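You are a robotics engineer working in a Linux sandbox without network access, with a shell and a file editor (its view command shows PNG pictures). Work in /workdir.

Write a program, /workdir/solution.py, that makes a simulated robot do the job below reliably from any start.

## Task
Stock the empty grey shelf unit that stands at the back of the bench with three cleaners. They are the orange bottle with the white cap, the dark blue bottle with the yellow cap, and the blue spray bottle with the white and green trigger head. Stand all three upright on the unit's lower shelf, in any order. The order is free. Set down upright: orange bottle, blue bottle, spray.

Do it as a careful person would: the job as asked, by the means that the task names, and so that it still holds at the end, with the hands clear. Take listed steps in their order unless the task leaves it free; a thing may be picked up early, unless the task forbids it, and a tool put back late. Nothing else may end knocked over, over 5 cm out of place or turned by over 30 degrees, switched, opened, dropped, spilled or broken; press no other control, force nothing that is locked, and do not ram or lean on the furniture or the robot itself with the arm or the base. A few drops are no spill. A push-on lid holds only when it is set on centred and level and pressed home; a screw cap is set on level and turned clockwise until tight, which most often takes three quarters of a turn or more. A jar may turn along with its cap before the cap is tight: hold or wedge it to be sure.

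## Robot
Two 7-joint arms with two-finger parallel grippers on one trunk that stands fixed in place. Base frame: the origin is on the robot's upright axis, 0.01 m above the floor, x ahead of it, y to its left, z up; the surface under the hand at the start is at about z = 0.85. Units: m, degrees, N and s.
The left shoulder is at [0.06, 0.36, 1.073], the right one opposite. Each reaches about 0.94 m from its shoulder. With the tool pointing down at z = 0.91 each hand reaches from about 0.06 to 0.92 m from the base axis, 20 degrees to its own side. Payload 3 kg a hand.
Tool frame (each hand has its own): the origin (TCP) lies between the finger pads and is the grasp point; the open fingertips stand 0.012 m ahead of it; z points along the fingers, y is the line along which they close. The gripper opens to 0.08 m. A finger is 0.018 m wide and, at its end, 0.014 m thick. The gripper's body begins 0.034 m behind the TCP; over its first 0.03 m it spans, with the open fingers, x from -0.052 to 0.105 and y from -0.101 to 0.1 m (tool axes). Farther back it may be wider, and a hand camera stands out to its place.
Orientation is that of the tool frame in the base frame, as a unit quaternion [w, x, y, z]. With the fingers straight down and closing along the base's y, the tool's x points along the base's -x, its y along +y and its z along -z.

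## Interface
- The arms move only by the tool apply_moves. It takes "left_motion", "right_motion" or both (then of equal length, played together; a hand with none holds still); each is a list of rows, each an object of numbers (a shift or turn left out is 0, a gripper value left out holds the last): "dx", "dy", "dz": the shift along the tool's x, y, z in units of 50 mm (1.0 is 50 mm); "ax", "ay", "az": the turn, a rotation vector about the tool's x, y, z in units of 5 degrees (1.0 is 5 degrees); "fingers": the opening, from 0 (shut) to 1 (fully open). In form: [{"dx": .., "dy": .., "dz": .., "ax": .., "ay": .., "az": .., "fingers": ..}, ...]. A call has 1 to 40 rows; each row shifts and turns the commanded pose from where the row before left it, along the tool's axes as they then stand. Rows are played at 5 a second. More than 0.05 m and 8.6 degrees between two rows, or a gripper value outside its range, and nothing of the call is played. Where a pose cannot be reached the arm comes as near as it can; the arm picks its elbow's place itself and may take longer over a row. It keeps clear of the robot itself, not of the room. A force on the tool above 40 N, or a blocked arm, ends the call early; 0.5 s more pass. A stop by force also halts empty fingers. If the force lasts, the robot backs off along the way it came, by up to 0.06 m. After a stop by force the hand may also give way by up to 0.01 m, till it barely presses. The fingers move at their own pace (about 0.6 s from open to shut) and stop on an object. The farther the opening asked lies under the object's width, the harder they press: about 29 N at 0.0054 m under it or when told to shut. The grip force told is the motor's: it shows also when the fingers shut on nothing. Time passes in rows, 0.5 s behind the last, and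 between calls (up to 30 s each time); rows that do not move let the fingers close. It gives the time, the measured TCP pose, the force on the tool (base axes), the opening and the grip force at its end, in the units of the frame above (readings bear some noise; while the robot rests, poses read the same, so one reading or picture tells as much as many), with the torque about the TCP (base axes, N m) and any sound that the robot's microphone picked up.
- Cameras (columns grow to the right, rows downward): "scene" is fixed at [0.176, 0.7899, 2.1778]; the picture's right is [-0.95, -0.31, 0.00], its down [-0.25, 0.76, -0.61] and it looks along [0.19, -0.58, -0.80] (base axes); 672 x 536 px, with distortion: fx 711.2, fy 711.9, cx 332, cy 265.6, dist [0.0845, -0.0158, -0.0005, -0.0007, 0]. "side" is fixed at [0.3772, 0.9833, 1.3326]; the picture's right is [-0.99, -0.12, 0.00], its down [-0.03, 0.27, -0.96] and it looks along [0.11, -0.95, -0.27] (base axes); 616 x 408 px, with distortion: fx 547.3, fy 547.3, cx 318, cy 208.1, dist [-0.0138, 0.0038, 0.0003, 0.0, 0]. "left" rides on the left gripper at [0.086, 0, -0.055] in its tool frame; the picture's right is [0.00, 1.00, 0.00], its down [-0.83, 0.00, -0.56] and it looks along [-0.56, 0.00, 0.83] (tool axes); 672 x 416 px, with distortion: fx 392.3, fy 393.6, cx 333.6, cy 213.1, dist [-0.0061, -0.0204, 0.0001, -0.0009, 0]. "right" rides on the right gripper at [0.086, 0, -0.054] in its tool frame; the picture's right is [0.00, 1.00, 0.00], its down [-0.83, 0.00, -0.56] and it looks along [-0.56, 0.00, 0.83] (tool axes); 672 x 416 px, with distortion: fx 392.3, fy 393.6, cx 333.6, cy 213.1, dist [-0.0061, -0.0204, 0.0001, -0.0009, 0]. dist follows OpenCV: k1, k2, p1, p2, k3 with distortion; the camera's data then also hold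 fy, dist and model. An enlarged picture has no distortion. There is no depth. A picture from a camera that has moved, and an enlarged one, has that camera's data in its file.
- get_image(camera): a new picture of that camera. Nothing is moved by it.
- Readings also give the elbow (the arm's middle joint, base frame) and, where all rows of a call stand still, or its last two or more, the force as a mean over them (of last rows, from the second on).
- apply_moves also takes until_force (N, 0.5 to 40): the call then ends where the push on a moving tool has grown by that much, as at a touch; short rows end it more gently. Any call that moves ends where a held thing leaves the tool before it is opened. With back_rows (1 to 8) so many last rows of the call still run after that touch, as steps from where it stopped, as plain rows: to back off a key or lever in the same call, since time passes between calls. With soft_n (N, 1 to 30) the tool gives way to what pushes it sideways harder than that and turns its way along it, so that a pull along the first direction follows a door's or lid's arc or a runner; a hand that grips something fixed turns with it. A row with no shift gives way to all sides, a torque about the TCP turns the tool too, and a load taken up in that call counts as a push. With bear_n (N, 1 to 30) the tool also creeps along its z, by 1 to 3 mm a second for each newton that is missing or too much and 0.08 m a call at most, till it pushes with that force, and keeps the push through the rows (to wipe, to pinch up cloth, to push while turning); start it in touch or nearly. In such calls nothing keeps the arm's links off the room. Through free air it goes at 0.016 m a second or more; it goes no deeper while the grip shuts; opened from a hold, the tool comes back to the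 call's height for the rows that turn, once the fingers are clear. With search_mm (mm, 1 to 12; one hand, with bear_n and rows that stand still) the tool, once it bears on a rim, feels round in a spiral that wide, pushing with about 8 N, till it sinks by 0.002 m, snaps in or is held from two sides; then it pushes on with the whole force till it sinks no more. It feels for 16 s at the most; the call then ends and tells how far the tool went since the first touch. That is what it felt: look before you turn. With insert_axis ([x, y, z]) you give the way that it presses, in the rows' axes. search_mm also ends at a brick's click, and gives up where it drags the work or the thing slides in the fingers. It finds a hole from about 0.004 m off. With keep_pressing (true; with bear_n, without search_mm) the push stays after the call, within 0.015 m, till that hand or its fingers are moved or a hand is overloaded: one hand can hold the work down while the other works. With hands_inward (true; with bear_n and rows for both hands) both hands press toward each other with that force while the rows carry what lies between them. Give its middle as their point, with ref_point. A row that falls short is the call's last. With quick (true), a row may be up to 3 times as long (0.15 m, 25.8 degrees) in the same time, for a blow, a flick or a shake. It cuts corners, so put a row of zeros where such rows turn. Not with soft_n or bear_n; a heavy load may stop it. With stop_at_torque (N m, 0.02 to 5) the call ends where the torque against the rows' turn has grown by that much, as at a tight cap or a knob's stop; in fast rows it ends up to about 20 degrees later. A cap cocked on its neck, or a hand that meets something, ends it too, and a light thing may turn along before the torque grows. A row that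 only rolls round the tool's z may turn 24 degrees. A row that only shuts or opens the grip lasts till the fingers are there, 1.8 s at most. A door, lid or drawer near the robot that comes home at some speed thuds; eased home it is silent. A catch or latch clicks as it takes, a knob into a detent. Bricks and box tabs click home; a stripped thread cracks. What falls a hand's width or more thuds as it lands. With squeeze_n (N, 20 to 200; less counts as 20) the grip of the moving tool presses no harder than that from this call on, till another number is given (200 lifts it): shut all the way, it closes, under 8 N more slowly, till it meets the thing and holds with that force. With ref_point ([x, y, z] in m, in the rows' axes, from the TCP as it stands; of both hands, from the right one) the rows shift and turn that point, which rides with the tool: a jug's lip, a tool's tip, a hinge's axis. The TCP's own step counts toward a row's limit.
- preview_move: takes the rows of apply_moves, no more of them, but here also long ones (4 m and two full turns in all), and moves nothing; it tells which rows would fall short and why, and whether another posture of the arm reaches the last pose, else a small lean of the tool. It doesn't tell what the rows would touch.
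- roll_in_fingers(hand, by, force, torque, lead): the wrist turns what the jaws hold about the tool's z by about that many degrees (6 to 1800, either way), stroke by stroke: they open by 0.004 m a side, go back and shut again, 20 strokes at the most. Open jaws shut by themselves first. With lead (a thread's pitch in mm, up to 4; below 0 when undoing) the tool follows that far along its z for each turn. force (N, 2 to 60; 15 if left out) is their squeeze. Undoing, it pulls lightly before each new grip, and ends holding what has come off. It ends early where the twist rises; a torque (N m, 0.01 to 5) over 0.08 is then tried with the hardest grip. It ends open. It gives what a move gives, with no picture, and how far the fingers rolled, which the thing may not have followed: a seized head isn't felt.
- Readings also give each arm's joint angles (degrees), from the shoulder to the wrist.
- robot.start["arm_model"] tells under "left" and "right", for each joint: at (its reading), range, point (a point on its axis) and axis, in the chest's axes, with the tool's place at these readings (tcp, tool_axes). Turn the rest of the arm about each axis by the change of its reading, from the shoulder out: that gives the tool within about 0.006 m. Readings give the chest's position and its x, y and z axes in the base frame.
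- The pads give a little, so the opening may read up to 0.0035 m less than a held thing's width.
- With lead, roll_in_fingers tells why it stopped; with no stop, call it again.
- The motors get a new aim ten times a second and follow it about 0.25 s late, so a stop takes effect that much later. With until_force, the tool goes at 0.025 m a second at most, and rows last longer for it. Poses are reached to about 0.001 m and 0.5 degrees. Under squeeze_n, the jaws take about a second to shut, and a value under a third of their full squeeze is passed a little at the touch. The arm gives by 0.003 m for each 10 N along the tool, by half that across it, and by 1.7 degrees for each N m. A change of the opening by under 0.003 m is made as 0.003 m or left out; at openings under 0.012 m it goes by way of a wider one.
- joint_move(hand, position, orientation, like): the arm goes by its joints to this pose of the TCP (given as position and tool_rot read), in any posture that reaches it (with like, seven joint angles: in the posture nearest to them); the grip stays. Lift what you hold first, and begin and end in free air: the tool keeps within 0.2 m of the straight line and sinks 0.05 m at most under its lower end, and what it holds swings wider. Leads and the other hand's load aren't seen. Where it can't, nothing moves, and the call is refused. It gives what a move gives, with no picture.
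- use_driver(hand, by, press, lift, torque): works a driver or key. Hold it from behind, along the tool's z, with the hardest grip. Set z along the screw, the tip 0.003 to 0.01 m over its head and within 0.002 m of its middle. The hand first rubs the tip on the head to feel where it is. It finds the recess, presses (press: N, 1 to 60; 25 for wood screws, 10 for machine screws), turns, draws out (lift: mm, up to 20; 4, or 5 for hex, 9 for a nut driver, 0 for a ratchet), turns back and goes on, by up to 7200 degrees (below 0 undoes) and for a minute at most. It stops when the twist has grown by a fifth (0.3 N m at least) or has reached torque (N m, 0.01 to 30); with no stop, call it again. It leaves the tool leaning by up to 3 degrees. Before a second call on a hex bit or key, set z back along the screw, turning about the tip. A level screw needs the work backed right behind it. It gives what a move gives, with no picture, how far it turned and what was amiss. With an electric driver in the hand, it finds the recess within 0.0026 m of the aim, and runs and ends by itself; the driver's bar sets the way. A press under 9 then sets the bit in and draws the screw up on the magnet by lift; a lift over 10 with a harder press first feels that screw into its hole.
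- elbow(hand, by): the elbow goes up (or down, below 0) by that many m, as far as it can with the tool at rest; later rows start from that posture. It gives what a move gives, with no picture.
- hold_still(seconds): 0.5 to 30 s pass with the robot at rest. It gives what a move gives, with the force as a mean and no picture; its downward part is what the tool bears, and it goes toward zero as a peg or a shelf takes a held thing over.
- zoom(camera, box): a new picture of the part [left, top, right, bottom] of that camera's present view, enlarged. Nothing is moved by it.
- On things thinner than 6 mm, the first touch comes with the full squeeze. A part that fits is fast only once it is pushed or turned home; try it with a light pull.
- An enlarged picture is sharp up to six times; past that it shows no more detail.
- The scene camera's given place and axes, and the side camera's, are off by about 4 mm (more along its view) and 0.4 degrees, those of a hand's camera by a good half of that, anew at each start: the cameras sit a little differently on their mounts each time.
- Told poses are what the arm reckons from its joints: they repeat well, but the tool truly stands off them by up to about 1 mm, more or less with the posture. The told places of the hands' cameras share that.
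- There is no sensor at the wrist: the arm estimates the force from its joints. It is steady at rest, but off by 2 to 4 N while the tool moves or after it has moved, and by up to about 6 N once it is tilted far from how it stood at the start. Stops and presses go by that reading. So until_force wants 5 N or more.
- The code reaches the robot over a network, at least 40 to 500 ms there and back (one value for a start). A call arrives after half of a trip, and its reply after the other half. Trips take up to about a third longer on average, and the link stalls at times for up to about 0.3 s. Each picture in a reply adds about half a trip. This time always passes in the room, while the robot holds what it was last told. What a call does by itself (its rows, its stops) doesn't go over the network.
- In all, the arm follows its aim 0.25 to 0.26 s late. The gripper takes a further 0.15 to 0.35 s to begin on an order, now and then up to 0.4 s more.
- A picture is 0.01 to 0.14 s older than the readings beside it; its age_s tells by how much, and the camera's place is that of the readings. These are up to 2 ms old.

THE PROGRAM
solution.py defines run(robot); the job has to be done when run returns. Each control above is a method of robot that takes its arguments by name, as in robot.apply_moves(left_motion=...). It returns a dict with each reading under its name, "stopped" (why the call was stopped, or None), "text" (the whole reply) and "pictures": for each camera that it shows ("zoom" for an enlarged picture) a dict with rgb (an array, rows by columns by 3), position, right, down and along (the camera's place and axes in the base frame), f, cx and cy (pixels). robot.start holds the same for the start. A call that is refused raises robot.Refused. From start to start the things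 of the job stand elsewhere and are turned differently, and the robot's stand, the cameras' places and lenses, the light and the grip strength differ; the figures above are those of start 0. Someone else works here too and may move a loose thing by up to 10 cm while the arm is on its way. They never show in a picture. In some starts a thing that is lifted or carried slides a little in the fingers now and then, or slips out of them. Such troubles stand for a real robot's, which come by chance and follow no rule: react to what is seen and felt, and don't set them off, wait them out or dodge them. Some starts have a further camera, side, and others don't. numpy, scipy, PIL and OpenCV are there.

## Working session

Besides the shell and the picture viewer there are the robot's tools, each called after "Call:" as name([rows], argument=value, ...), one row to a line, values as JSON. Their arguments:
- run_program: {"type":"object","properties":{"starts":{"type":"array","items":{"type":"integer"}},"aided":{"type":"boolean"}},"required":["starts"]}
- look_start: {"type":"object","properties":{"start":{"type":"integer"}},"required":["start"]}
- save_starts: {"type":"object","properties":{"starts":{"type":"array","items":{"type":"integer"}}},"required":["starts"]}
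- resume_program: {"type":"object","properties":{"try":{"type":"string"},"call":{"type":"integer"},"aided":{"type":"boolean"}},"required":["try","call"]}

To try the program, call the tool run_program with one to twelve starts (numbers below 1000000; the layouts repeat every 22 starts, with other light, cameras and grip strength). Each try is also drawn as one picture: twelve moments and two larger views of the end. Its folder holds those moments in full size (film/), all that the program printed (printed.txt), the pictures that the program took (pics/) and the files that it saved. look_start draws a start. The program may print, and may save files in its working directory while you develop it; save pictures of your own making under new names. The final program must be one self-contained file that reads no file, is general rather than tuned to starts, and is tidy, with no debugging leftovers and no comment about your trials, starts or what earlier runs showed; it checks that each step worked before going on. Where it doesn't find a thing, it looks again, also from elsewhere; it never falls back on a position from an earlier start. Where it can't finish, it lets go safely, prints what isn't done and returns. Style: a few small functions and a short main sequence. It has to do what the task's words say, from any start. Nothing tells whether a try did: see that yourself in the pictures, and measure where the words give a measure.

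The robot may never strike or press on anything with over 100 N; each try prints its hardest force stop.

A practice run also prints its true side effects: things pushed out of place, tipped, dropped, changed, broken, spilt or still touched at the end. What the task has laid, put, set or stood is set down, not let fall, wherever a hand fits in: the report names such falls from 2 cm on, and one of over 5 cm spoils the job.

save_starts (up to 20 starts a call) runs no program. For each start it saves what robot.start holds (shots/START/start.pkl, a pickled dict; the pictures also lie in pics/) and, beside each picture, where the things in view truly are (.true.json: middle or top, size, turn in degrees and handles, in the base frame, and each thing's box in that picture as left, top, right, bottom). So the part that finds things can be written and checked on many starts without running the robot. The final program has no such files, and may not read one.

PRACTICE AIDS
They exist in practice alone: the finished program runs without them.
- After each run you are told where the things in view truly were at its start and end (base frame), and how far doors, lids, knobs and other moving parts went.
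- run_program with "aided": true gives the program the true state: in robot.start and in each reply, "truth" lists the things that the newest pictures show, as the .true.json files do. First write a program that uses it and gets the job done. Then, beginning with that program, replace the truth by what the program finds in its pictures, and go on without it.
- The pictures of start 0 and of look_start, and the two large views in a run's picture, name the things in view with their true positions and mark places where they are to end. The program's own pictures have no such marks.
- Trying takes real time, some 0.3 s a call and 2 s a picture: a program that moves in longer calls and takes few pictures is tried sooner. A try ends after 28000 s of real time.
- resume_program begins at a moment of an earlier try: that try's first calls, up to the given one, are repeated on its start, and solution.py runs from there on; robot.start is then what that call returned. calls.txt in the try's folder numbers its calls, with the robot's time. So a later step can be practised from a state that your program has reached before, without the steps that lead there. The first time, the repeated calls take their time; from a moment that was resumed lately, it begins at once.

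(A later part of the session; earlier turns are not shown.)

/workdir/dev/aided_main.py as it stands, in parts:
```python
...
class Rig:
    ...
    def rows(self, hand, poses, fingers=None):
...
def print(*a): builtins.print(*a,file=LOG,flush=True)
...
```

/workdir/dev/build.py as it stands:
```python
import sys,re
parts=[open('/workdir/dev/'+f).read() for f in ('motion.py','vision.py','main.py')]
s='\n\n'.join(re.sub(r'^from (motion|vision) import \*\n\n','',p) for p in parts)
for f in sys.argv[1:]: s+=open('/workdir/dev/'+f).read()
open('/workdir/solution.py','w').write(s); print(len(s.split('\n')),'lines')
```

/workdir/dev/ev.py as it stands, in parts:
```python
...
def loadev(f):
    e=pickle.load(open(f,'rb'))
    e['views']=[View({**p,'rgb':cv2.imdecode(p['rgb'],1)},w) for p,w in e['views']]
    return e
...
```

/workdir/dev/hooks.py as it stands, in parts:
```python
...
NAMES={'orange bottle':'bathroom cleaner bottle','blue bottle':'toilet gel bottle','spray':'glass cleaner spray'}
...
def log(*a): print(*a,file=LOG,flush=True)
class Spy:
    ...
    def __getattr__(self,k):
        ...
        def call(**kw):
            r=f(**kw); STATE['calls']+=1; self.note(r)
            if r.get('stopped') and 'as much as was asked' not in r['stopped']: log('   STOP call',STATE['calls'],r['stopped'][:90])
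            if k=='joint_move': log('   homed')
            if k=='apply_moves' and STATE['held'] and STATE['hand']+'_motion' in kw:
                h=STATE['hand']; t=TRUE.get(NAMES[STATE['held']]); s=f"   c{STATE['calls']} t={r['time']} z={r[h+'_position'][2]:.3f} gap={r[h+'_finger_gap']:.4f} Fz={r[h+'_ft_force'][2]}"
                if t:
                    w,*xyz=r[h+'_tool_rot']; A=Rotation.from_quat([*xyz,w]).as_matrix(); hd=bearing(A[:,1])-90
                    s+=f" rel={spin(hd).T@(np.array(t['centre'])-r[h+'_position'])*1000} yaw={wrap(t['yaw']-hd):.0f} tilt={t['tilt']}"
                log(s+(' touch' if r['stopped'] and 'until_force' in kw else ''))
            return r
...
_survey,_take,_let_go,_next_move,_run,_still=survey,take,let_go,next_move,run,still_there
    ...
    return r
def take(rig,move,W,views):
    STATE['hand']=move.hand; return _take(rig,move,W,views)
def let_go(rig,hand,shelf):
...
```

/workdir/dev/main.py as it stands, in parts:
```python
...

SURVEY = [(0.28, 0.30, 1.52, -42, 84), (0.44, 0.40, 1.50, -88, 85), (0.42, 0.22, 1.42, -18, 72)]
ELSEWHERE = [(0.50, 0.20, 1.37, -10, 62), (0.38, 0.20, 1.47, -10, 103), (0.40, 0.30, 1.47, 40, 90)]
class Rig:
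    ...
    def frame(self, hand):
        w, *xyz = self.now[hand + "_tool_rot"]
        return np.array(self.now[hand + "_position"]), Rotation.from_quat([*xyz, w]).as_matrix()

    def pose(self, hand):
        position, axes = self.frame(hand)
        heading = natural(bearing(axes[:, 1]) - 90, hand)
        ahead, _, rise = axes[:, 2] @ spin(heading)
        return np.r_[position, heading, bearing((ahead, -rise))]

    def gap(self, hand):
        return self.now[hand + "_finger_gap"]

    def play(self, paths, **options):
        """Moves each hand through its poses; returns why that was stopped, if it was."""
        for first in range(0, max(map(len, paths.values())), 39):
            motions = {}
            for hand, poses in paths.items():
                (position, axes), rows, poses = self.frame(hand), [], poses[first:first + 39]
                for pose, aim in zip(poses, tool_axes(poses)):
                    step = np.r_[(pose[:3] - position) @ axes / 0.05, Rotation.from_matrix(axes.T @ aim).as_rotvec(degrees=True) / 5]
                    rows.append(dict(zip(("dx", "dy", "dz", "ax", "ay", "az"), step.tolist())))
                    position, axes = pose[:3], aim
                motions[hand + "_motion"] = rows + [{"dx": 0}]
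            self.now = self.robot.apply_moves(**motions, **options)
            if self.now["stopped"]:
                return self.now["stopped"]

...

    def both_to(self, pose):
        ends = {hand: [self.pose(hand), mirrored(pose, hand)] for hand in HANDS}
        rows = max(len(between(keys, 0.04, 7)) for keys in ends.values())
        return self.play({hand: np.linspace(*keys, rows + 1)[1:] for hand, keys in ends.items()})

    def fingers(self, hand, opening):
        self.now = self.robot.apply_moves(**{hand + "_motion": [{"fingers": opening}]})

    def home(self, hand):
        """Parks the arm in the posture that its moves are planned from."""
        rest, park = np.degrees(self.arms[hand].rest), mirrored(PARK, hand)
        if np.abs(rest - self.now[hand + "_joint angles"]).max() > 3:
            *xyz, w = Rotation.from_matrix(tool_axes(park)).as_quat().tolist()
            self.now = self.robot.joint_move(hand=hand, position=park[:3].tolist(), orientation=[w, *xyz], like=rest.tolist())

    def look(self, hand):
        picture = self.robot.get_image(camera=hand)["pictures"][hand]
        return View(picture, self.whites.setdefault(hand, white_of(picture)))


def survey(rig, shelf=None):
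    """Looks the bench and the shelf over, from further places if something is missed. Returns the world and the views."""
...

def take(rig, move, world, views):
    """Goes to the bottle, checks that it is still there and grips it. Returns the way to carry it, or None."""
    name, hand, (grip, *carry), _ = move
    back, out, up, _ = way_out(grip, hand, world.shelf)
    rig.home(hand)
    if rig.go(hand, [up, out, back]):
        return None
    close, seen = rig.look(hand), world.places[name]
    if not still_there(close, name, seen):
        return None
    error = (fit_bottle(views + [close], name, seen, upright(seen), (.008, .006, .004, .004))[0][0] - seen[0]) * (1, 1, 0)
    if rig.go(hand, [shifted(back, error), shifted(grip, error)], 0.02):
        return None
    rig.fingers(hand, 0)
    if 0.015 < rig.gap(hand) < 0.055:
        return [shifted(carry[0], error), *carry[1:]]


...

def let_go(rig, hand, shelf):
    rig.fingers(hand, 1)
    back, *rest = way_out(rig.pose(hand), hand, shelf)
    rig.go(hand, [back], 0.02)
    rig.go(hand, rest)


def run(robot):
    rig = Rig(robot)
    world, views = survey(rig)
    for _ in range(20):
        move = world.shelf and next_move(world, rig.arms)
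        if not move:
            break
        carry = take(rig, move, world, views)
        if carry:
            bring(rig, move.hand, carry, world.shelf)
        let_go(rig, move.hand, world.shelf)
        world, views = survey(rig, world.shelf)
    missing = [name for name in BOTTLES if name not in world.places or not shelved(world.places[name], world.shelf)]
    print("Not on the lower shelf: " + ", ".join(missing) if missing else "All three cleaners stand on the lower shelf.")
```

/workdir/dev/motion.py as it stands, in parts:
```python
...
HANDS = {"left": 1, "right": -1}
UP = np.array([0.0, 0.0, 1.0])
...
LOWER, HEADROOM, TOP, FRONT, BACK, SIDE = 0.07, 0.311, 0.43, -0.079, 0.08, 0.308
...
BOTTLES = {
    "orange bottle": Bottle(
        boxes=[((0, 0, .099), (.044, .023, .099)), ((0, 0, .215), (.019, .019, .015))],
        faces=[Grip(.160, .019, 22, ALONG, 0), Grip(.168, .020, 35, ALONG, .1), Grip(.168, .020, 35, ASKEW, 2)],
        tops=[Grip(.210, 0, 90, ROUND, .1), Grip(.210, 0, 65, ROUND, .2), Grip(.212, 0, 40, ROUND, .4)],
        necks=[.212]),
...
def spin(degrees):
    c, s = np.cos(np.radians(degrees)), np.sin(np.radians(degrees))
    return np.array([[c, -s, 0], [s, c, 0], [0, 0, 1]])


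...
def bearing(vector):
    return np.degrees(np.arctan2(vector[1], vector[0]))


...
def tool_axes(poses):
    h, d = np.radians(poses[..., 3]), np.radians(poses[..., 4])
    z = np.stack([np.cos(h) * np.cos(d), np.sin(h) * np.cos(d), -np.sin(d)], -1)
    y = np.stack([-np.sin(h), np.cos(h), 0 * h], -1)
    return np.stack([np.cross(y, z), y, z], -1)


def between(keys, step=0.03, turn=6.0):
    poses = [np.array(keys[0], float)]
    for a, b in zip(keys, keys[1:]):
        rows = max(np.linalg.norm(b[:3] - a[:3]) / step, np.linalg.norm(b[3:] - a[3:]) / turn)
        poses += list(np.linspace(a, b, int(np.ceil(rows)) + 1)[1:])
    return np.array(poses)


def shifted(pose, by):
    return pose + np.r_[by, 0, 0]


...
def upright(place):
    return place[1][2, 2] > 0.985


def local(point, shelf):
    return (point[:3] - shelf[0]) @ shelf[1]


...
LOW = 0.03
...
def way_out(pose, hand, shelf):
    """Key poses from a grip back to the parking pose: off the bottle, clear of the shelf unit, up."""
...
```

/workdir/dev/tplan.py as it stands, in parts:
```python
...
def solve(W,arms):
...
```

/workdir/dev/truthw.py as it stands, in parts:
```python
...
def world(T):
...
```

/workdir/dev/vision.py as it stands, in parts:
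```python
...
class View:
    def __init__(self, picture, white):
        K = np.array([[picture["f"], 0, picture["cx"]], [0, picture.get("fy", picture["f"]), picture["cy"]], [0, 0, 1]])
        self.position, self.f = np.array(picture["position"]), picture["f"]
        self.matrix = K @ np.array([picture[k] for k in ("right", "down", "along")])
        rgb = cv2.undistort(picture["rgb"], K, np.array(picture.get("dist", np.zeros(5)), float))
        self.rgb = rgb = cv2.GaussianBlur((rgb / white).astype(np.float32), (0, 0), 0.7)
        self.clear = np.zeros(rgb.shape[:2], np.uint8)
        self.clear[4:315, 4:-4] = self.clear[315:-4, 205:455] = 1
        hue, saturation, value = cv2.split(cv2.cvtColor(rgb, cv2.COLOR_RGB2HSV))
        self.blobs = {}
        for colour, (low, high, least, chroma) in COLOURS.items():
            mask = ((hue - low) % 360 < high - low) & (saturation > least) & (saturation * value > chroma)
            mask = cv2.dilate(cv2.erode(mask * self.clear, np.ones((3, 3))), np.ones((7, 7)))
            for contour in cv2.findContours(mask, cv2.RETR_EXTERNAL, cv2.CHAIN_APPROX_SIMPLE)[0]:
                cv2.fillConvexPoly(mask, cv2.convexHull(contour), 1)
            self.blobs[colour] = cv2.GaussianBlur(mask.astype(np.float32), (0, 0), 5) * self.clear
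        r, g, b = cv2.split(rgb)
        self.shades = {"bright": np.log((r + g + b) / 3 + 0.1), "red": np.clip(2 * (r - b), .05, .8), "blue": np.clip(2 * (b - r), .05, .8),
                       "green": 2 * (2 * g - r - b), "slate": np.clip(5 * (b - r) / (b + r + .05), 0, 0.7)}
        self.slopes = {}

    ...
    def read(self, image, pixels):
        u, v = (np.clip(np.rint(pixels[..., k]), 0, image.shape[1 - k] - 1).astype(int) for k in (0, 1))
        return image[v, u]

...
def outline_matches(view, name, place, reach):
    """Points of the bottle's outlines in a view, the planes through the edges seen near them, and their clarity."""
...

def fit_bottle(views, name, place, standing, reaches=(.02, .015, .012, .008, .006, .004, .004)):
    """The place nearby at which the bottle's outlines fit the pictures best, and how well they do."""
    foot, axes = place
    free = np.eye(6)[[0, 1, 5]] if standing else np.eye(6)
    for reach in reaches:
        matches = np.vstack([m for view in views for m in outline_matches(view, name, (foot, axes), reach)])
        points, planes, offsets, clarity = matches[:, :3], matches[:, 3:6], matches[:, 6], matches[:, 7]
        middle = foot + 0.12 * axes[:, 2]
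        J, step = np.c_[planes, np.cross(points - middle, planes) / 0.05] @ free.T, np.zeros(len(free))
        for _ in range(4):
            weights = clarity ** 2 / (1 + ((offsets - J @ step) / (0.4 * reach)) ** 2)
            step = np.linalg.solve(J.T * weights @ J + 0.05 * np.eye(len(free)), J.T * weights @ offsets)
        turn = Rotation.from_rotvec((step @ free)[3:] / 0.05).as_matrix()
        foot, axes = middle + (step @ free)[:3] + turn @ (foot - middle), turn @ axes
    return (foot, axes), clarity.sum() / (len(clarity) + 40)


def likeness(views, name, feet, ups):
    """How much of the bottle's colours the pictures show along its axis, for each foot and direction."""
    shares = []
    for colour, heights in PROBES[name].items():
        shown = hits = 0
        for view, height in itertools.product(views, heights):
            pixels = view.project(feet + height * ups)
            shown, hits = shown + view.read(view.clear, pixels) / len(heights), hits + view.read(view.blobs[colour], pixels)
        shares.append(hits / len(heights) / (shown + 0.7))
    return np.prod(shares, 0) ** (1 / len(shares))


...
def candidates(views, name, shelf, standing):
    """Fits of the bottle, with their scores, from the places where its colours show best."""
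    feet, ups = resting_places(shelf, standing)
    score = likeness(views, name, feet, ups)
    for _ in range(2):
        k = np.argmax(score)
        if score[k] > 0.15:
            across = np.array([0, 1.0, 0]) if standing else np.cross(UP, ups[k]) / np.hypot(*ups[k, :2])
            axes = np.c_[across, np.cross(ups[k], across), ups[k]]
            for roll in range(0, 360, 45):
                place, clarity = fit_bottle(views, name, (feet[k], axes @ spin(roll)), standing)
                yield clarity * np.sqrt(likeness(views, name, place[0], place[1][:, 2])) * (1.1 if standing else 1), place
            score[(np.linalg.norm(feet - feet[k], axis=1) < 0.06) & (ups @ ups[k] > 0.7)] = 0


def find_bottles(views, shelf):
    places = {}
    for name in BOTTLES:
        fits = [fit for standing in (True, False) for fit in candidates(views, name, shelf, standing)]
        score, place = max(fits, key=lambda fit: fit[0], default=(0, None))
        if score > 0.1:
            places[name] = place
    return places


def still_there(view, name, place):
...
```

```bash
cd /workdir/dev; export OMP_NUM_THREADS=1
python - <<'E'
s=open('vision.py').read()
s=s.replace("** 0.8\n","** 0.85\n").replace("self.rgb = rgb = ","rgb = ")
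a=s.index("def fit_bottle"); b=s.index("def likeness")
s=s[:a]+'''def fit_bottle(views, name, place, reaches=(.02, .015, .012, .008, .006, .004, .004)):
    """The place nearby at which the bottle's outlines fit the pictures best, and how well they do."""
    foot, axes = place
    for reach in reaches:
        matches = np.vstack([m for view in views for m in outline_matches(view, name, (foot, axes), reach)])
        points, planes, offsets, clarity = matches[:, :3], matches[:, 3:6], matches[:, 6], matches[:, 7]
        middle = waist((foot, axes))
        J, step = np.c_[planes, np.cross(points - middle, planes) / 0.05], np.zeros(6)
        for _ in range(4):
            weights = clarity ** 2 / (1 + ((offsets - J @ step) / (0.4 * reach)) ** 2)
            step = np.linalg.solve(J.T * weights @ J + 0.05 * np.eye(6), J.T * weights @ offsets)
        turn = Rotation.from_rotvec(step[3:] / 0.05).as_matrix()
        foot, axes = middle + step[:3] + turn @ (foot - middle), turn @ axes
    return (foot, axes), clarity.sum() / (len(clarity) + 40)


'''+s[b:]
s=s.replace('''fit_bottle(views, name, (feet[k], axes @ spin(roll)), standing)
                yield clarity * np.sqrt(likeness(views, name, place[0], place[1][:, 2])) * (1.1 if standing else 1), place''',
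'''fit_bottle(views, name, (feet[k], axes @ spin(roll)))
                yield clarity * np.sqrt(likeness(views, name, place[0], place[1][:, 2])), place''')
a=s.index("def find_bottles")
s=s[:a]+'''def find_bottles(views, shelf):
    places = {}
    for name in BOTTLES:
        fits = [fit for standing in (True, False) for fit in candidates(views, name, shelf, standing)]
        score, place = max(fits, key=lambda fit: fit[0], default=(0, None))
        if score > 0.15:
            floor = shelf[0][2] - (LOWER if local(place[0], shelf)[2] < -LOWER / 2 else 0)
            places[name] = (np.r_[waist(place)[:2], floor], spin(bearing(place[1][:, 0]))) if upright(place) else place
    return places
'''
open('vision.py','w').write(s)

s=open('motion.py').read()
s=s.replace('''def local(point, shelf):''','''def waist(place):
    return place[0] + 0.13 * place[1][:, 2]


def local(point, shelf):''')
open('motion.py','w').write(s)

s=open('main.py').read()
s=s.replace("bearing((ahead, -rise))]","90 + bearing((-rise, -ahead))]")
a=s.index("    def play"); b=s.index("    def both_to")
s=s[:a]+'''    def rows(self, hand, poses):
        """The steps from where the hand is through the poses, and one more to settle."""
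        (position, axes), rows = self.frame(hand), []
        for pose, aim in zip(poses, tool_axes(poses)):
            step = np.r_[(pose[:3] - position) @ axes / 0.05, Rotation.from_matrix(axes.T @ aim).as_rotvec(degrees=True) / 5]
            rows.append(dict(zip(("dx", "dy", "dz", "ax", "ay", "az"), step.tolist())))
            position, axes = pose[:3], aim
        return rows + [{"dx": 0}]

    def go(self, hand, keys, step=0.04, turn=7, **options):
        """Moves a hand through key poses; tells whether it got there without a stop."""
        poses = between([self.pose(hand), *keys], step, turn)
        for first in range(1, len(poses), 39):
            part = poses[first:first + 39]
            self.now = self.robot.apply_moves(**{hand + "_motion": self.rows(hand, part)}, **options)
            if self.now["stopped"] or np.linalg.norm((self.pose(hand) - part[-1])[:3]) > 0.015:
                return False
        return True

'''+s[b:]
s=s.replace('''        return self.play({hand: np.linspace(*keys, rows + 1)[1:] for hand, keys in ends.items()})''',
'''        self.now = self.robot.apply_moves(**{hand + "_motion": self.rows(hand, np.linspace(*ends[hand], rows)[1:]) for hand in HANDS})''')
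s=s.replace('''    def fingers(self, hand, opening):
        self.now = self.robot.apply_moves(**{hand + "_motion": [{"fingers": opening}]})''','''    def fingers(self, hand, gap):
        self.now = self.robot.apply_moves(**{hand + "_motion": [{"fingers": max(gap / OPEN, 0)}]})

    def hold(self, hand):
        """Aims the fingers just under the held width, so that a bottle that slips is not squeezed out of them."""
        self.fingers(hand, self.gap(hand) - 0.0035)''')
s=s.replace("SURVEY = [","OPEN = 0.08\nSURVEY = [")
a=s.index("def take"); b=s.index("def let_go")
s=s[:a]+'''def take(rig, move, world, views, confirmed):
    """Goes to the bottle, checks that it is still there and grips it. Returns the poses to carry it through, or None."""
    name, hand, carry, _ = move
    back, out, up, _ = way_out(carry[0], hand, world.shelf)
    rig.home(hand)
    if not rig.go(hand, [up, out, back]):
        return None
    close, seen = rig.look(hand), world.places[name]
    if not confirmed and not still_there(close, name, seen):
        return None
    error = (waist(fit_bottle(views + [close], name, seen, (.008, .006, .004, .004))[0]) - waist(seen)) * (1, 1, 0)
    back, grip, *carry = [shifted(pose, error) for pose in [back, *carry]]
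    if not rig.go(hand, [back, grip], 0.02):
        return None
    rig.fingers(hand, 0)
    if not 0.015 < rig.gap(hand) < 0.065:
        return None
    rig.hold(hand)
    return carry


def still_there(view, name, place):
    return fit_bottle([view], name, place, [0.005])[1] > 0.17


def bring(rig, hand, carry):
    """Carries the held bottle and sets it down by feel; at once, if it slides while low over the bench."""
    width = held = rig.gap(hand)
    start = rig.pose(hand)[2]
    for pose in between(carry[:-1], 0.13, 30):
        if not rig.go(hand, [pose], 0.02, 5):
            break
        if held - rig.gap(hand) > 0.001:
            rig.hold(hand)
            held = rig.gap(hand)
        if abs(held - width) > 0.0025 and pose[2] < start + LOW + 0.003:
            break
    for _ in range(2):
        if rig.now[hand + "_grip_force"] > 5 and rig.pose(hand)[2] > min(carry[-1][2], start) + 0.008 and carry[-1][2] < carry[-2][2]:
            rig.go(hand, [shifted(rig.pose(hand), -0.13 * UP)], 0.005, until_force=8)


'''+s[b:]
s=s.replace('''    for _ in range(20):
        move''','''    confirmed = False
    for _ in range(20):
        move''').replace("take(rig, move, world, views)\n        if carry:\n            bring(rig, move.hand, carry, world.shelf)","take(rig, move, world, views, confirmed)\n        confirmed = not carry\n        if carry:\n            bring(rig, move.hand, carry)")
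s=s.replace("        world, views = survey(rig, world.shelf)","        views.clear()\n        world, views = survey(rig, world.shelf)")
open('main.py','w').write(s)

s=open('hooks.py').read()
s=s.replace("def take(rig,move,W,views):\n    STATE['hand']=move.hand; return _take(rig,move,W,views)","def take(rig,move,W,views,c):\n    STATE['hand']=move.hand; STATE['move']=move\n    if c: STATE['held']=move.name\n    return _take(rig,move,W,views,c)")
s=s.replace("gap={r[h+'_finger_gap']:.4f} Fz","gap={r[h+'_finger_gap']:.4f} g={r[h+'_grip_force']:.0f} Fz")
open('hooks.py','w').write(s)
s=open('ev.py').read()
s=s.replace("    e['views']=[View({**p,'rgb':cv2.imdecode(p['rgb'],1)},w) for p,w in e['views']]","""    P=[({**p,'rgb':cv2.imdecode(p['rgb'],1)},w) for p,w in e['views']]; e['views']=[View(p,w) for p,w in P]
    for v,(p,w) in zip(e['views'],P): v.rgb=p['rgb']/w""")
open('ev.py','w').write(s)
E
cat > topple.py <<'E'

_let_go2=let_go; STATE['toppled']=False
def let_go(rig,hand,shelf):
    m=STATE['move']; p=rig.pose(hand)
    if not STATE['toppled'] and p[4]>50 and rig.now[hand+'_grip_force']>5:
        STATE['toppled']=True; rng=np.random.default_rng(int(shelf[0][0]*1e6)); side=spin(p[3])[:,1]*rng.choice([-1,1])
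        log('   TOPPLING'); rig.go(hand,[shifted(p,side*0.025)],0.02); rig.fingers(hand,OPEN); rig.go(hand,[shifted(p,side*0.075+0.005*UP),shifted(p,side*0.085+0.03*UP),shifted(p,side*0.02+0.04*UP)],0.03)
    _let_go2(rig,hand,shelf)
E
sed -i 's/rig.fingers(hand, 1)/rig.fingers(hand, OPEN)/' main.py
cat > tsurv.py <<'E'
from ev import *
S=[]
for f in sorted(glob.glob('../runs/'+sys.argv[1]+'/ev*_survey.pkl'))[int(sys.argv[2])::int(sys.argv[3])]:
    e=loadev(f); sh=e['world'][0]
    for n in BOTTLES:
        t=e['truth'][NAMES[n]]
        F=sorted([x for st in (True,False) for x in candidates(e['views'],n,sh,st)],key=lambda x:-x[0])
        if not F: print(f,n,'none'); continue
        err=lambda p:np.linalg.norm(p[0]+p[1][:,2]*{'o':.113,'b':.094,'s':.129}[n[0]]-t['centre']); tilt=lambda p:abs(np.degrees(np.arccos(min(1,p[1][2,2])))-t['tilt'])
        q,p=F[0]; o=max([x[0] for x in F if err(x[1])>.025 or tilt(x[1])>10]+[0]); S.append((q,o,q/(o+1e-3),err(p)*1000,tilt(p)))
        if q<0.22 or o>0.85*q or err(p)>0.017 or tilt(p)>5: print(f[8:],n,np.round(S[-1],2))
np.set_printoptions(precision=2,suppress=True); print(len(S)); print(np.percentile(S,[0,5,50,95,100],axis=0).T)
E
(python tsurv.py '01[2-4]*' 0 2 > o1.txt & python tsurv.py '01[2-4]*' 1 2 > o2.txt; wait); cat o1.txt o2.txt; python build.py hooks.py topple.py
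```

```text
153
[[ 0.28  0.32  0.41  0.48  0.51]
 [ 0.03  0.09  0.15  0.25  0.29]
 [ 1.52  1.58  2.81  4.41 13.14]
 [ 0.47  1.72  5.58 13.   15.21]
 [ 0.03  0.12  0.48  1.11  1.57]]
150
[[ 0.27  0.32  0.41  0.49  0.5 ]
 [ 0.04  0.1   0.15  0.24  0.26]
 [ 1.45  1.59  2.78  4.17  8.57]
 [ 0.49  2.04  5.57 12.5  15.03]
 [ 0.01  0.14  0.49  1.02  1.62]]
826 lines
```

Call:
run_program(starts=[17,1,7,9], aided=true)

```text
start 17: the program ran to its end; ended at 306 s after 164 calls; force stops 0; side effects: none; picture: runs/016_start17/film.png
truly, at the start (base frame, m): bathroom cleaner bottle middle [0.421, 0.129, 0.98], turned -30.0 degrees; lower display shelf top [0.904, -0.021, 0.937], turned -95.0 degrees; toilet gel bottle middle [0.453, -0.272, 0.961], turned 119.0 degrees; glass cleaner spray middle [0.578, 0.154, 0.996], turned 132.0 degrees; toilet gel cap middle [0.453, -0.272, 1.062], turned 119.0 degrees; front glass spray trigger middle [0.599, 0.131, 1.081], turned to -0.0 degrees (shut 0.0, open 20.0); bathroom cleaner cap middle [0.421, 0.129, 1.082], turned -30.0 degrees; boxed bulb middle [0.68, -0.264, 0.925], turned -83.0 degrees; print key middle [0.697, -0.453, 0.969], slid to -0.0 (shut 0.0, open 0.002); clear key middle [0.691, -0.508, 0.969], slid to -0.0 (shut 0.0, open 0.002); labeller roll lid middle [0.78, -0.491, 0.973], turned to -0.0 degrees (shut 0.0, open 105.0); price labeller middle [0.736, -0.548, 0.975], turned -95.0 degrees
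truly, at the end (base frame, m): bathroom cleaner bottle middle [0.9, 0.106, 1.05], turned -29.0 degrees; lower display shelf top [0.904, -0.021, 0.937], turned -95.0 degrees; toilet gel bottle middle [0.879, -0.151, 1.031], turned 20.0 degrees; glass cleaner spray middle [0.888, -0.026, 1.066], turned 25.0 degrees
truly, parts that move: front glass spray trigger turns from 0 (shut) to 20 (open) degrees: -0 at the start, -0 to -0 on the way, -0 at the end; print key slides from 0 (shut) to 2 (open) mm: -0 at the start, -0 to -0 on the way, -0 at the end; clear key slides from 0 (shut) to 2 (open) mm: -0 at the start, -0 to -0 on the way, -0 at the end; labeller roll lid turns from 0 (shut) to 105 (open) degrees: -0 at the start, -0 to -0 on the way, -0 at the end; left bench drawer slides from 0 (shut) to 330 (open) mm: 0 at the start, 0 to 0 on the way, 0 at the end
All three cleaners stand on the lower shelf.

start 1: the program ran to its end; ended at 309 s after 164 calls; force stops 1, the hardest at 48 N; side effects: none; picture: runs/016_start1/film.png
truly, at the start (base frame, m): bathroom cleaner bottle middle [0.392, 0.109, 0.969], turned -4.0 degrees; lower display shelf top [0.925, -0.073, 0.926], turned -92.0 degrees; toilet gel bottle middle [0.393, 0.014, 0.95], turned 67.0 degrees; glass cleaner spray middle [0.753, -0.088, 0.985], turned 10.0 degrees; front glass spray trigger middle [0.722, -0.093, 1.07], turned to -0.0 degrees (shut 0.0, open 20.0); bathroom cleaner cap middle [0.392, 0.109, 1.071], turned -4.0 degrees; boxed bulb middle [0.716, -0.311, 0.914], turned -80.0 degrees; print key middle [0.743, -0.517, 0.958], slid to -0.0 (shut 0.0, open 0.002); toilet gel cap middle [0.393, 0.014, 1.051], turned 67.0 degrees; clear key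 middle [0.741, -0.572, 0.958], slid to -0.0 (shut 0.0, open 0.002); labeller roll lid middle [0.828, -0.55, 0.962], turned to -0.0 degrees (shut 0.0, open 105.0)
truly, at the end (base frame, m): bathroom cleaner bottle middle [0.908, -0.212, 1.039], turned 9.0 degrees; lower display shelf top [0.925, -0.073, 0.926], turned -92.0 degrees; toilet gel bottle middle [0.916, -0.078, 1.02], turned 30.0 degrees; glass cleaner spray middle [0.913, 0.043, 1.055], turned 32.0 degrees
truly, parts that move: front glass spray trigger turns from 0 (shut) to 20 (open) degrees: -0 at the start, -0 to -0 on the way, -0 at the end; print key slides from 0 (shut) to 2 (open) mm: -0 at the start, -0 to -0 on the way, -0 at the end; clear key slides from 0 (shut) to 2 (open) mm: -0 at the start, -0 to -0 on the way, -0 at the end; labeller roll lid turns from 0 (shut) to 105 (open) degrees: -0 at the start, -0 to -0 on the way, -0 at the end; left bench drawer slides from 0 (shut) to 330 (open) mm: 0 at the start, 0 to 0 on the way, 0 at the end
All three cleaners stand on the lower shelf.

start 7: the program ran to its end; ended at 289 s after 163 calls; force stops 0; side effects: none; picture: runs/016_start7/film.png
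truly, at the start (base frame, m): bathroom cleaner bottle middle [0.379, 0.094, 0.969], turned 88.0 degrees; lower display shelf top [0.871, -0.041, 0.926], turned -91.0 degrees; toilet gel bottle middle [0.272, -0.012, 0.95], turned -169.0 degrees; glass cleaner spray middle [0.579, -0.112, 0.985], turned -87.0 degrees; front glass spray trigger middle [0.578, -0.08, 1.07], turned to -0.0 degrees (shut 0.0, open 20.0); bathroom cleaner cap middle [0.379, 0.094, 1.071], turned 88.0 degrees; boxed bulb middle [0.688, -0.349, 0.914], turned -79.0 degrees; print key middle [0.699, -0.489, 0.958], slid to -0.0 (shut 0.0, open 0.002); toilet gel cap middle [0.272, -0.012, 1.051], turned -169.0 degrees; clear key middle [0.698, -0.544, 0.958], slid to -0.0 (shut 0.0, open 0.002); labeller roll lid middle [0.785, -0.52, 0.962], turned to -0.0 degrees (shut 0.0, open 105.0)
truly, at the end (base frame, m): bathroom cleaner bottle middle [0.863, 0.086, 1.039], turned -178.0 degrees; lower display shelf top [0.871, -0.041, 0.926], turned -91.0 degrees; toilet gel bottle middle [0.861, -0.165, 1.02], turned -158.0 degrees; glass cleaner spray middle [0.869, -0.035, 1.055], turned -146.0 degrees
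truly, parts that move: front glass spray trigger turns from 0 (shut) to 20 (open) degrees: -0 at the start, -0 to -0 on the way, -0 at the end; print key slides from 0 (shut) to 2 (open) mm: -0 at the start, -0 to -0 on the way, -0 at the end; clear key slides from 0 (shut) to 2 (open) mm: -0 at the start, -0 to -0 on the way, -0 at the end; labeller roll lid turns from 0 (shut) to 105 (open) degrees: -0 at the start, -0 to -0 on the way, -0 at the end
All three cleaners stand on the lower shelf.

start 9: the program ran to its end; ended at 235 s after 142 calls; force stops 1, the hardest at 48 N; side effects: none; picture: runs/016_start9/film.png
truly, at the start (base frame, m): bathroom cleaner bottle middle [0.343, 0.186, 0.981], turned -104.0 degrees; lower display shelf top [0.878, 0.05, 0.938], turned -88.0 degrees; toilet gel bottle middle [0.266, -0.23, 0.962], turned 126.0 degrees; glass cleaner spray middle [0.632, 0.089, 0.997], turned -33.0 degrees; front glass spray trigger middle [0.605, 0.106, 1.082], turned to -0.0 degrees (shut 0.0, open 20.0); bathroom cleaner cap middle [0.343, 0.186, 1.083], turned -104.0 degrees; boxed bulb middle [0.689, -0.222, 0.926], turned -76.0 degrees; print key middle [0.73, -0.406, 0.97], slid to -0.0 (shut 0.0, open 0.002); toilet gel cap middle [0.266, -0.23, 1.063], turned 126.0 degrees; clear key middle [0.732, -0.461, 0.97], slid to -0.0 (shut 0.0, open 0.002); labeller roll lid middle [0.817, -0.433, 0.974], turned to -0.0 degrees (shut 0.0, open 105.0)
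truly, at the end (base frame, m): bathroom cleaner bottle middle [0.867, -0.072, 1.051], turned -164.0 degrees; lower display shelf top [0.878, 0.05, 0.938], turned -88.0 degrees; toilet gel bottle middle [0.866, 0.18, 1.032], turned 160.0 degrees; glass cleaner spray middle [0.866, 0.058, 1.067], turned -40.0 degrees
truly, parts that move: front glass spray trigger turns from 0 (shut) to 20 (open) degrees: -0 at the start, -0 to -0 on the way, -0 at the end; print key slides from 0 (shut) to 2 (open) mm: -0 at the start, -0 to -0 on the way, -0 at the end; clear key slides from 0 (shut) to 2 (open) mm: -0 at the start, -0 to -0 on the way, -0 at the end; labeller roll lid turns from 0 (shut) to 105 (open) degrees: -0 at the start, -0 to -0 on the way, -0 at the end; left bench drawer slides from 0 (shut) to 330 (open) mm: 0 at the start, 0 to 0 on the way, 0 at the end
All three cleaners stand on the lower shelf.
```

```bash
cd /workdir/runs; for s in 1 7; do grep -A6 TOPPL 016_start$s/log.txt | cut -c1-110; done; grep -E "STOP|MOVED|FALLEN|NOT|n=12" 016_*/log.txt | cut -c1-150; grep -B3 -A5 "STOP.*right" 016_start17/log.txt | cut -c1-110
```

```text
   TOPPLING
   c21 t=40.6 z=1.096 gap=0.0239 g=18 Fz=-1.1 rel=[ -11.    0. -111.] yaw=0 tilt=0
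   c22 t=42.3 z=1.096 gap=0.0799 g=0 Fz=2.2 rel=[ -12.    1. -111.] yaw=0 tilt=0
   STOP call 23 stopped in row 6 (right hand): the force on the tool passed its limit at 48 N (the reading
   c23 t=44.0 z=1.110 gap=0.0799 g=0 Fz=0.1 rel=[ -13.   36. -124.] yaw=0 tilt=4
   c24 t=45.0 z=1.110 gap=0.0799 g=0 Fz=1.5 rel=[ -12.   36. -124.] yaw=0 tilt=4
   c25 t=46.7 z=1.167 gap=0.0799 g=0 Fz=-7.4 rel=[  16.   38. -182.] yaw=0 tilt=0
   TOPPLING
   c21 t=37.0 z=1.091 gap=0.0240 g=18 Fz=-0.5 rel=[  10.    0. -106.] yaw=-180 tilt=0
   c22 t=38.3 z=1.091 gap=0.0800 g=0 Fz=-0.1 rel=[  10.    2. -106.] yaw=-180 tilt=1
   c23 t=40.3 z=1.132 gap=0.0800 g=0 Fz=2.0 rel=[   9.   -3. -147.] yaw=-180 tilt=0
   c24 t=41.2 z=1.131 gap=0.0800 g=0 Fz=1.9 rel=[  10.   -4. -146.] yaw=-180 tilt=0
   c25 t=42.8 z=1.201 gap=0.0800 g=0 Fz=-0.4 rel=[  10.   -5. -216.] yaw=-180 tilt=0
   c26 t=47.0 z=1.450 gap=0.0800 g=0 Fz=0.4 rel=[ 467.  128. -465.] yaw=-159 tilt=0
016_start1/log.txt:   STOP call 23 stopped in row 6 (right hand): the force on the tool passed its limit at 48 N (the reading
016_start9/log.txt:   STOP call 22 stopped in row 6 (left hand): the force on the tool passed its limit at 48 N (the readings
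```

```bash
cd /workdir/runs; cut -c1-110 016_start17/log.txt | head -48
```

```text
SURVEY c10 ev1 n=6 ora up [-496.  106.  -70.] err[-4. -1. -1.] -1 | blu up [-427. -290.  -70.] err[-2. -1. -1.
MOVE spray left h-46>-125 d90>90 z1.105 cost 0.23 to [-270.   70.  -70.] 3s
   homed
   c14 t=26.6 z=1.106 gap=0.0800 g=0 Fz=2.3 rel=[   9.    2. -110.] yaw=178 tilt=0
   c15 t=28.2 z=1.106 gap=0.0242 g=25 Fz=2.7 rel=[   9.    2. -109.] yaw=-180 tilt=0
   c16 t=29.1 z=1.106 gap=0.0242 g=25 Fz=2.7 rel=[   9.    2. -109.] yaw=-180 tilt=0
   c17 t=30.4 z=1.135 gap=0.0242 g=25 Fz=-2.6 rel=[   9.    0. -109.] yaw=180 tilt=0
   c18 t=32.5 z=1.136 gap=0.0242 g=25 Fz=-1.5 rel=[  10.    0. -110.] yaw=-180 tilt=0
   c19 t=34.6 z=1.135 gap=0.0242 g=25 Fz=-3.1 rel=[   9.   -0. -109.] yaw=180 tilt=0
   c20 t=36.7 z=1.135 gap=0.0242 g=25 Fz=-3.8 rel=[   9.    1. -109.] yaw=180 tilt=0
   c21 t=39.1 z=1.106 gap=0.0242 g=25 Fz=0.7 rel=[   8.   -0. -110.] yaw=180 tilt=0 touch
   TOPPLING
   c22 t=40.4 z=1.106 gap=0.0242 g=25 Fz=-0.6 rel=[   8.   -1. -109.] yaw=180 tilt=0
   c23 t=42.0 z=1.106 gap=0.0800 g=0 Fz=1.7 rel=[   8.   -1. -110.] yaw=-180 tilt=0
   c24 t=44.2 z=1.145 gap=0.0800 g=0 Fz=1.4 rel=[   9.   -0. -148.] yaw=-180 tilt=2
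   c25 t=45.1 z=1.145 gap=0.0800 g=0 Fz=1.7 rel=[   9.    2. -148.] yaw=-180 tilt=1
   c26 t=46.8 z=1.215 gap=0.0800 g=0 Fz=1.1 rel=[   9.    5. -219.] yaw=-180 tilt=0
   c27 t=51.7 z=1.449 gap=0.0800 g=0 Fz=1.8 rel=[ 428. -141. -453.] yaw=75 tilt=0
SURVEY c37 ev3 n=6 ora up [-496.  106.  -70.] err[-4. -1. -1.] -3 | blu up [-427. -290.  -70.] err[-2. -1. -1.
MOVE spray right h57>29 d35>35 z0.971 cost 0.36 to [-10.   0.   0.] 2s
   homed
   c41 t=75.9 z=0.971 gap=0.0800 g=0 Fz=-2.0 rel=[17. -4. 25.] yaw=-2 tilt=0
   c42 t=78.1 z=0.971 gap=0.0441 g=24 Fz=-1.4 rel=[18. -0. 26.] yaw=-4 tilt=1
   c43 t=79.0 z=0.971 gap=0.0441 g=24 Fz=-1.5 rel=[18.  0. 26.] yaw=-4 tilt=1
   c44 t=80.4 z=1.001 gap=0.0441 g=25 Fz=-5.3 rel=[17.  0. 26.] yaw=-4 tilt=1
   c45 t=82.5 z=1.002 gap=0.0441 g=25 Fz=-6.2 rel=[18.  0. 26.] yaw=-4 tilt=1
   c46 t=84.6 z=1.065 gap=0.0441 g=25 Fz=-5.6 rel=[18.  0. 26.] yaw=-4 tilt=1
   c47 t=86.3 z=1.066 gap=0.0441 g=25 Fz=-6.0 rel=[18.  1. 25.] yaw=-3 tilt=1
   c48 t=88.2 z=1.065 gap=0.0441 g=24 Fz=-4.9 rel=[17.  0. 26.] yaw=-4 tilt=1
   c49 t=90.4 z=1.041 gap=0.0441 g=25 Fz=-3.5 rel=[18.  0. 26.] yaw=-4 tilt=1 touch
   c50 t=91.6 z=1.041 gap=0.0441 g=24 Fz=-4.5 rel=[17.  0. 26.] yaw=-4 tilt=1 touch
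   c51 t=93.0 z=1.040 gap=0.0800 g=0 Fz=-1.4 rel=[17.  1. 26.] yaw=-4 tilt=1
   c52 t=94.7 z=1.041 gap=0.0800 g=0 Fz=-0.5 rel=[87. -4. 25.] yaw=-4 tilt=0
   c53 t=100.5 z=1.450 gap=0.0800 g=0 Fz=-1.2 rel=[ 656.   89. -384.] yaw=5 tilt=0
SURVEY c63 ev5 n=6 ora up [-496.  106.  -70.] err[-4. -1. -1.] -1 | blu up [-427. -290.  -70.] err[-2. -1. -1.
MOVE orange bottle left h-31>-47 d65>65 z1.076 cost 0.23 to [-200.   -2.  -70.] 2s
   c66 t=122.1 z=1.075 gap=0.0800 g=0 Fz=2.4 rel=[  3.   3. -95.] yaw=1 tilt=0
   c67 t=123.8 z=1.076 gap=0.0359 g=25 Fz=2.3 rel=[  3.   1. -95.] yaw=1 tilt=1
   c68 t=124.8 z=1.076 gap=0.0359 g=25 Fz=2.3 rel=[  3.   1. -95.] yaw=1 tilt=1
   c69 t=126.1 z=1.107 gap=0.0359 g=25 Fz=-3.2 rel=[  3.   1. -95.] yaw=1 tilt=0
   c70 t=128.2 z=1.107 gap=0.0359 g=25 Fz=-4.7 rel=[  4.   1. -96.] yaw=0 tilt=0
   c71 t=130.3 z=1.105 gap=0.0359 g=25 Fz=-2.4 rel=[  4.   1. -95.] yaw=0 tilt=0
   c72 t=132.4 z=1.107 gap=0.0359 g=25 Fz=-4.3 rel=[  4.   1. -95.] yaw=0 tilt=0
   c73 t=134.9 z=1.076 gap=0.0359 g=24 Fz=-2.9 rel=[  3.   1. -95.] yaw=0 tilt=0 touch
   c74 t=136.6 z=1.076 gap=0.0796 g=0 Fz=1.8 rel=[  5.   1. -95.] yaw=0 tilt=0
   c75 t=138.3 z=1.139 gap=0.0796 g=0 Fz=1.7 rel=[  34.    0. -158.] yaw=0 tilt=0
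   c76 t=142.9 z=1.450 gap=0.0796 g=0 Fz=2.0 rel=[ 498. -177. -469.] yaw=-27 tilt=0
SURVEY c86 ev7 n=6 ora up [-201.   -5.  -70.] err[-4. -1. -1.] -1 | blu up [-427. -290.  -70.] err[-2. -1. -1.
```

```bash
cd /workdir/dev; export OMP_NUM_THREADS=1
python - <<'E'
s=open('vision.py').read()
s=s.replace("        if score > 0.15:\n            floor","        if score > 0.2:\n            floor")
open('vision.py','w').write(s)
s=open('main.py').read()
s=s.replace('''

    def hold(self, hand):
        """Aims the fingers just under the held width, so that a bottle that slips is not squeezed out of them."""
        self.fingers(hand, self.gap(hand) - 0.0035)''','')
s=s.replace('''    def fingers(self, hand, gap):
        self.now = self.robot.apply_moves(**{hand + "_motion": [{"fingers": max(gap / OPEN, 0)}]})''','''    def fingers(self, hand, gap):
        self.now = self.robot.apply_moves(**{hand + "_motion": [{"fingers": gap / OPEN}]})''')
s=s.replace('''    def rows(self, hand, poses):''','''    def holding(self, hand):
        return self.now[hand + "_grip_force"] > 5 and 0.012 < self.gap(hand) < 0.07

    def rows(self, hand, poses):''')
s=s.replace('''        return rows + [{"dx": 0}]''','''        rows.append({"dx": 0})
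        if self.holding(hand):
            # Fingers aimed just under the width hold as firmly as shut ones, but don't shoot a sliding bottle out.
            rows[0]["fingers"] = (self.gap(hand) - 0.0035) / OPEN
        return rows''')
s=s.replace('''    if not 0.015 < rig.gap(hand) < 0.065:
        return None
    rig.hold(hand)
    return carry''','''    return carry if rig.holding(hand) else None''')
a=s.index("def bring"); b=s.index("def let_go")
s=s[:a]+'''def bring(rig, hand, carry):
    """Carries the held bottle and sets it down by feel; at once, if it slides while low over the bench."""
    width, start = rig.gap(hand), rig.pose(hand)[2]
    for pose in between(carry[:-1], 0.13, 30):
        if not rig.go(hand, [pose], 0.02, 5) or not rig.holding(hand):
            break
        if abs(rig.gap(hand) - width) > 0.0025 and pose[2] < start + LOW + 0.003:
            break
    for _ in range(2):
        if rig.holding(hand) and abs(rig.pose(hand)[2] - carry[-1][2]) > 0.008:
            rig.go(hand, [shifted(rig.pose(hand), -0.13 * UP)], 0.005, until_force=8)


'''+s[b:]
open('main.py','w').write(s)
E
cat > topple.py <<'E'

_let_go2=let_go; STATE['toppled']=False
def let_go(rig,hand,shelf):
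    m=STATE['move']; p=rig.pose(hand)
    if not STATE['toppled'] and p[4]>50 and rig.holding(hand):
        STATE['toppled']=True; rng=np.random.default_rng(int(shelf[0][0]*1e6)); side=spin(TRUE[NAMES[m.name]]['yaw'])[:,1]*rng.choice([-1,1])
        log('   TOPPLING'); rig.fingers(hand,OPEN); rig.go(hand,[shifted(p,0.04*UP),shifted(p,0.04*UP-side*0.04)]); rig.fingers(hand,0)
        rig.go(hand,[shifted(p,0.008*UP-side*0.04),shifted(p,side*0.05),shifted(p,0.04*UP)],0.02)
    _let_go2(rig,hand,shelf)
E
python build.py hooks.py topple.py
```

```text
823 lines
```

Call:
run_program(starts=[17,1,7,6], aided=true)

```text
start 17: the program ran to its end; ended at 221 s after 112 calls; force stops 0; side effects: glass spray tipped; picture: runs/017_start17/film.png
truly, at the start (base frame, m): bathroom cleaner bottle middle [0.421, 0.129, 0.98], turned -30.0 degrees; lower display shelf top [0.904, -0.021, 0.937], turned -95.0 degrees; toilet gel bottle middle [0.453, -0.272, 0.961], turned 119.0 degrees; glass cleaner spray middle [0.578, 0.154, 0.996], turned 132.0 degrees; toilet gel cap middle [0.453, -0.272, 1.062], turned 119.0 degrees; front glass spray trigger middle [0.599, 0.131, 1.081], turned to -0.0 degrees (shut 0.0, open 20.0); bathroom cleaner cap middle [0.421, 0.129, 1.082], turned -30.0 degrees; boxed bulb middle [0.68, -0.264, 0.925], turned -83.0 degrees; print key middle [0.697, -0.453, 0.969], slid to -0.0 (shut 0.0, open 0.002); clear key middle [0.691, -0.508, 0.969], slid to -0.0 (shut 0.0, open 0.002); labeller roll lid middle [0.78, -0.491, 0.973], turned to -0.0 degrees (shut 0.0, open 105.0); price labeller middle [0.736, -0.548, 0.975], turned -95.0 degrees
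truly, at the end (base frame, m): bathroom cleaner bottle middle [0.896, 0.112, 1.05], turned -30.0 degrees; lower display shelf top [0.904, -0.021, 0.937], turned -95.0 degrees; toilet gel bottle middle [0.891, -0.018, 1.031], turned -179.0 degrees; glass cleaner spray middle [0.471, 0.157, 0.89], turned 54.0 degrees
truly, parts that move: front glass spray trigger turns from 0 (shut) to 20 (open) degrees: -0 at the start, -0 to -0 on the way, -0 at the end; print key slides from 0 (shut) to 2 (open) mm: -0 at the start, -0 to -0 on the way, -0 at the end; clear key slides from 0 (shut) to 2 (open) mm: -0 at the start, -0 to -0 on the way, -0 at the end; labeller roll lid turns from 0 (shut) to 105 (open) degrees: -0 at the start, -0 to -0 on the way, -0 at the end; left bench drawer slides from 0 (shut) to 330 (open) mm: 0 at the start, 0 to 0 on the way, 0 at the end
Not on the lower shelf: spray

start 1: the program ran to its end; ended at 325 s after 157 calls; force stops 0; side effects: glass spray tipped; toilet gel was dropped, not set down; picture: runs/017_start1/film.png
truly, at the start (base frame, m): bathroom cleaner bottle middle [0.392, 0.109, 0.969], turned -4.0 degrees; lower display shelf top [0.925, -0.073, 0.926], turned -92.0 degrees; toilet gel bottle middle [0.393, 0.014, 0.95], turned 67.0 degrees; glass cleaner spray middle [0.753, -0.088, 0.985], turned 10.0 degrees; front glass spray trigger middle [0.722, -0.093, 1.07], turned to -0.0 degrees (shut 0.0, open 20.0); bathroom cleaner cap middle [0.392, 0.109, 1.071], turned -4.0 degrees; boxed bulb middle [0.716, -0.311, 0.914], turned -80.0 degrees; print key middle [0.743, -0.517, 0.958], slid to -0.0 (shut 0.0, open 0.002); toilet gel cap middle [0.393, 0.014, 1.051], turned 67.0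 degrees; clear key middle [0.741, -0.572, 0.958], slid to -0.0 (shut 0.0, open 0.002); labeller roll lid middle [0.828, -0.55, 0.962], turned to -0.0 degrees (shut 0.0, open 105.0)
truly, at the end (base frame, m): bathroom cleaner bottle middle [0.921, 0.046, 1.039], turned 4.0 degrees; lower display shelf top [0.925, -0.073, 0.926], turned -92.0 degrees; toilet gel bottle middle [0.682, 0.167, 0.895], turned 26.0 degrees; glass cleaner spray middle [0.769, -0.104, 0.88], turned 7.0 degrees
truly, parts that move: front glass spray trigger turns from 0 (shut) to 20 (open) degrees: -0 at the start, -0 to -0 on the way, -0 at the end; print key slides from 0 (shut) to 2 (open) mm: -0 at the start, -0 to -0 on the way, -0 at the end; clear key slides from 0 (shut) to 2 (open) mm: -0 at the start, -0 to -0 on the way, -0 at the end; labeller roll lid turns from 0 (shut) to 105 (open) degrees: -0 at the start, -0 to -0 on the way, -0 at the end; left bench drawer slides from 0 (shut) to 330 (open) mm: 0 at the start, 0 to 0 on the way, 0 at the end
Not on the lower shelf: blue bottle, spray

start 7: the program ran to its end; ended at 166 s after 87 calls; force stops 0; side effects: glass spray tipped; picture: runs/017_start7/film.png
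truly, at the start (base frame, m): bathroom cleaner bottle middle [0.379, 0.094, 0.969], turned 88.0 degrees; lower display shelf top [0.871, -0.041, 0.926], turned -91.0 degrees; toilet gel bottle middle [0.272, -0.012, 0.95], turned -169.0 degrees; glass cleaner spray middle [0.579, -0.112, 0.985], turned -87.0 degrees; front glass spray trigger middle [0.578, -0.08, 1.07], turned to -0.0 degrees (shut 0.0, open 20.0); bathroom cleaner cap middle [0.379, 0.094, 1.071], turned 88.0 degrees; boxed bulb middle [0.688, -0.349, 0.914], turned -79.0 degrees; print key middle [0.699, -0.489, 0.958], slid to -0.0 (shut 0.0, open 0.002); toilet gel cap middle [0.272, -0.012, 1.051], turned -169.0 degrees; clear key middle [0.698, -0.544, 0.958], slid to -0.0 (shut 0.0, open 0.002); labeller roll lid middle [0.785, -0.52, 0.962], turned to -0.0 degrees (shut 0.0, open 105.0)
truly, at the end (base frame, m): bathroom cleaner bottle middle [0.696, 0.104, 0.879], turned 179.0 degrees; lower display shelf top [0.871, -0.041, 0.926], turned -91.0 degrees; toilet gel bottle middle [0.862, -0.04, 1.02], turned 176.0 degrees; glass cleaner spray middle [0.72, -0.185, 0.879], turned -168.0 degrees
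truly, parts that move: front glass spray trigger turns from 0 (shut) to 20 (open) degrees: -0 at the start, -0 to -0 on the way, -0 at the end; print key slides from 0 (shut) to 2 (open) mm: -0 at the start, -0 to -0 on the way, -0 at the end; clear key slides from 0 (shut) to 2 (open) mm: -0 at the start, -0 to -0 on the way, -0 at the end; labeller roll lid turns from 0 (shut) to 105 (open) degrees: -0 at the start, -0 to -0 on the way, -0 at the end
Not on the lower shelf: orange bottle, spray

start 6: the program ran to its end; ended at 156 s after 85 calls; force stops 0; side effects: glass spray tipped; picture: runs/017_start6/film.png
truly, at the start (base frame, m): bathroom cleaner bottle middle [0.42, 0.105, 0.965], turned 96.0 degrees; lower display shelf top [0.905, 0.011, 0.922], turned -87.0 degrees; toilet gel bottle middle [0.341, 0.024, 0.946], turned 57.0 degrees; glass cleaner spray middle [0.54, -0.272, 0.981], turned 158.0 degrees; front glass spray trigger middle [0.569, -0.284, 1.066], turned to -0.0 degrees (shut 0.0, open 20.0); bathroom cleaner cap middle [0.42, 0.105, 1.067], turned 96.0 degrees; boxed bulb middle [0.719, -0.262, 0.91], turned -75.0 degrees; toilet gel cap middle [0.341, 0.024, 1.047], turned 57.0 degrees; print key middle [0.763, -0.447, 0.954], slid to -0.0 (shut 0.0, open 0.002); clear key middle [0.766, -0.502, 0.954], slid to -0.0 (shut 0.0, open 0.002); labeller roll lid middle [0.851, -0.472, 0.958], turned to -0.0 degrees (shut 0.0, open 105.0); price labeller middle [0.816, -0.534, 0.96], turned -87.0 degrees
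truly, at the end (base frame, m): bathroom cleaner bottle middle [0.672, 0.092, 0.875], turned 143.0 degrees; lower display shelf top [0.905, 0.011, 0.922], turned -87.0 degrees; toilet gel bottle middle [0.779, 0.1, 0.875], turned 2.0 degrees; glass cleaner spray middle [0.754, -0.103, 0.908], turned 49.0 degrees
truly, parts that move: front glass spray trigger turns from 0 (shut) to 20 (open) degrees: -0 at the start, -0 to -0 on the way, -0 at the end; print key slides from 0 (shut) to 2 (open) mm: -0 at the start, -0 to -0 on the way, -0 at the end; clear key slides from 0 (shut) to 2 (open) mm: -0 at the start, -0 to -0 on the way, -0 at the end; labeller roll lid turns from 0 (shut) to 105 (open) degrees: -0 at the start, -0 to -0 on the way, -0 at the end; left bench drawer slides from 0 (shut) to 330 (open) mm: 0 at the start, 0 to 0 on the way, 0 at the end
Not on the lower shelf: orange bottle, blue bottle, spray
```

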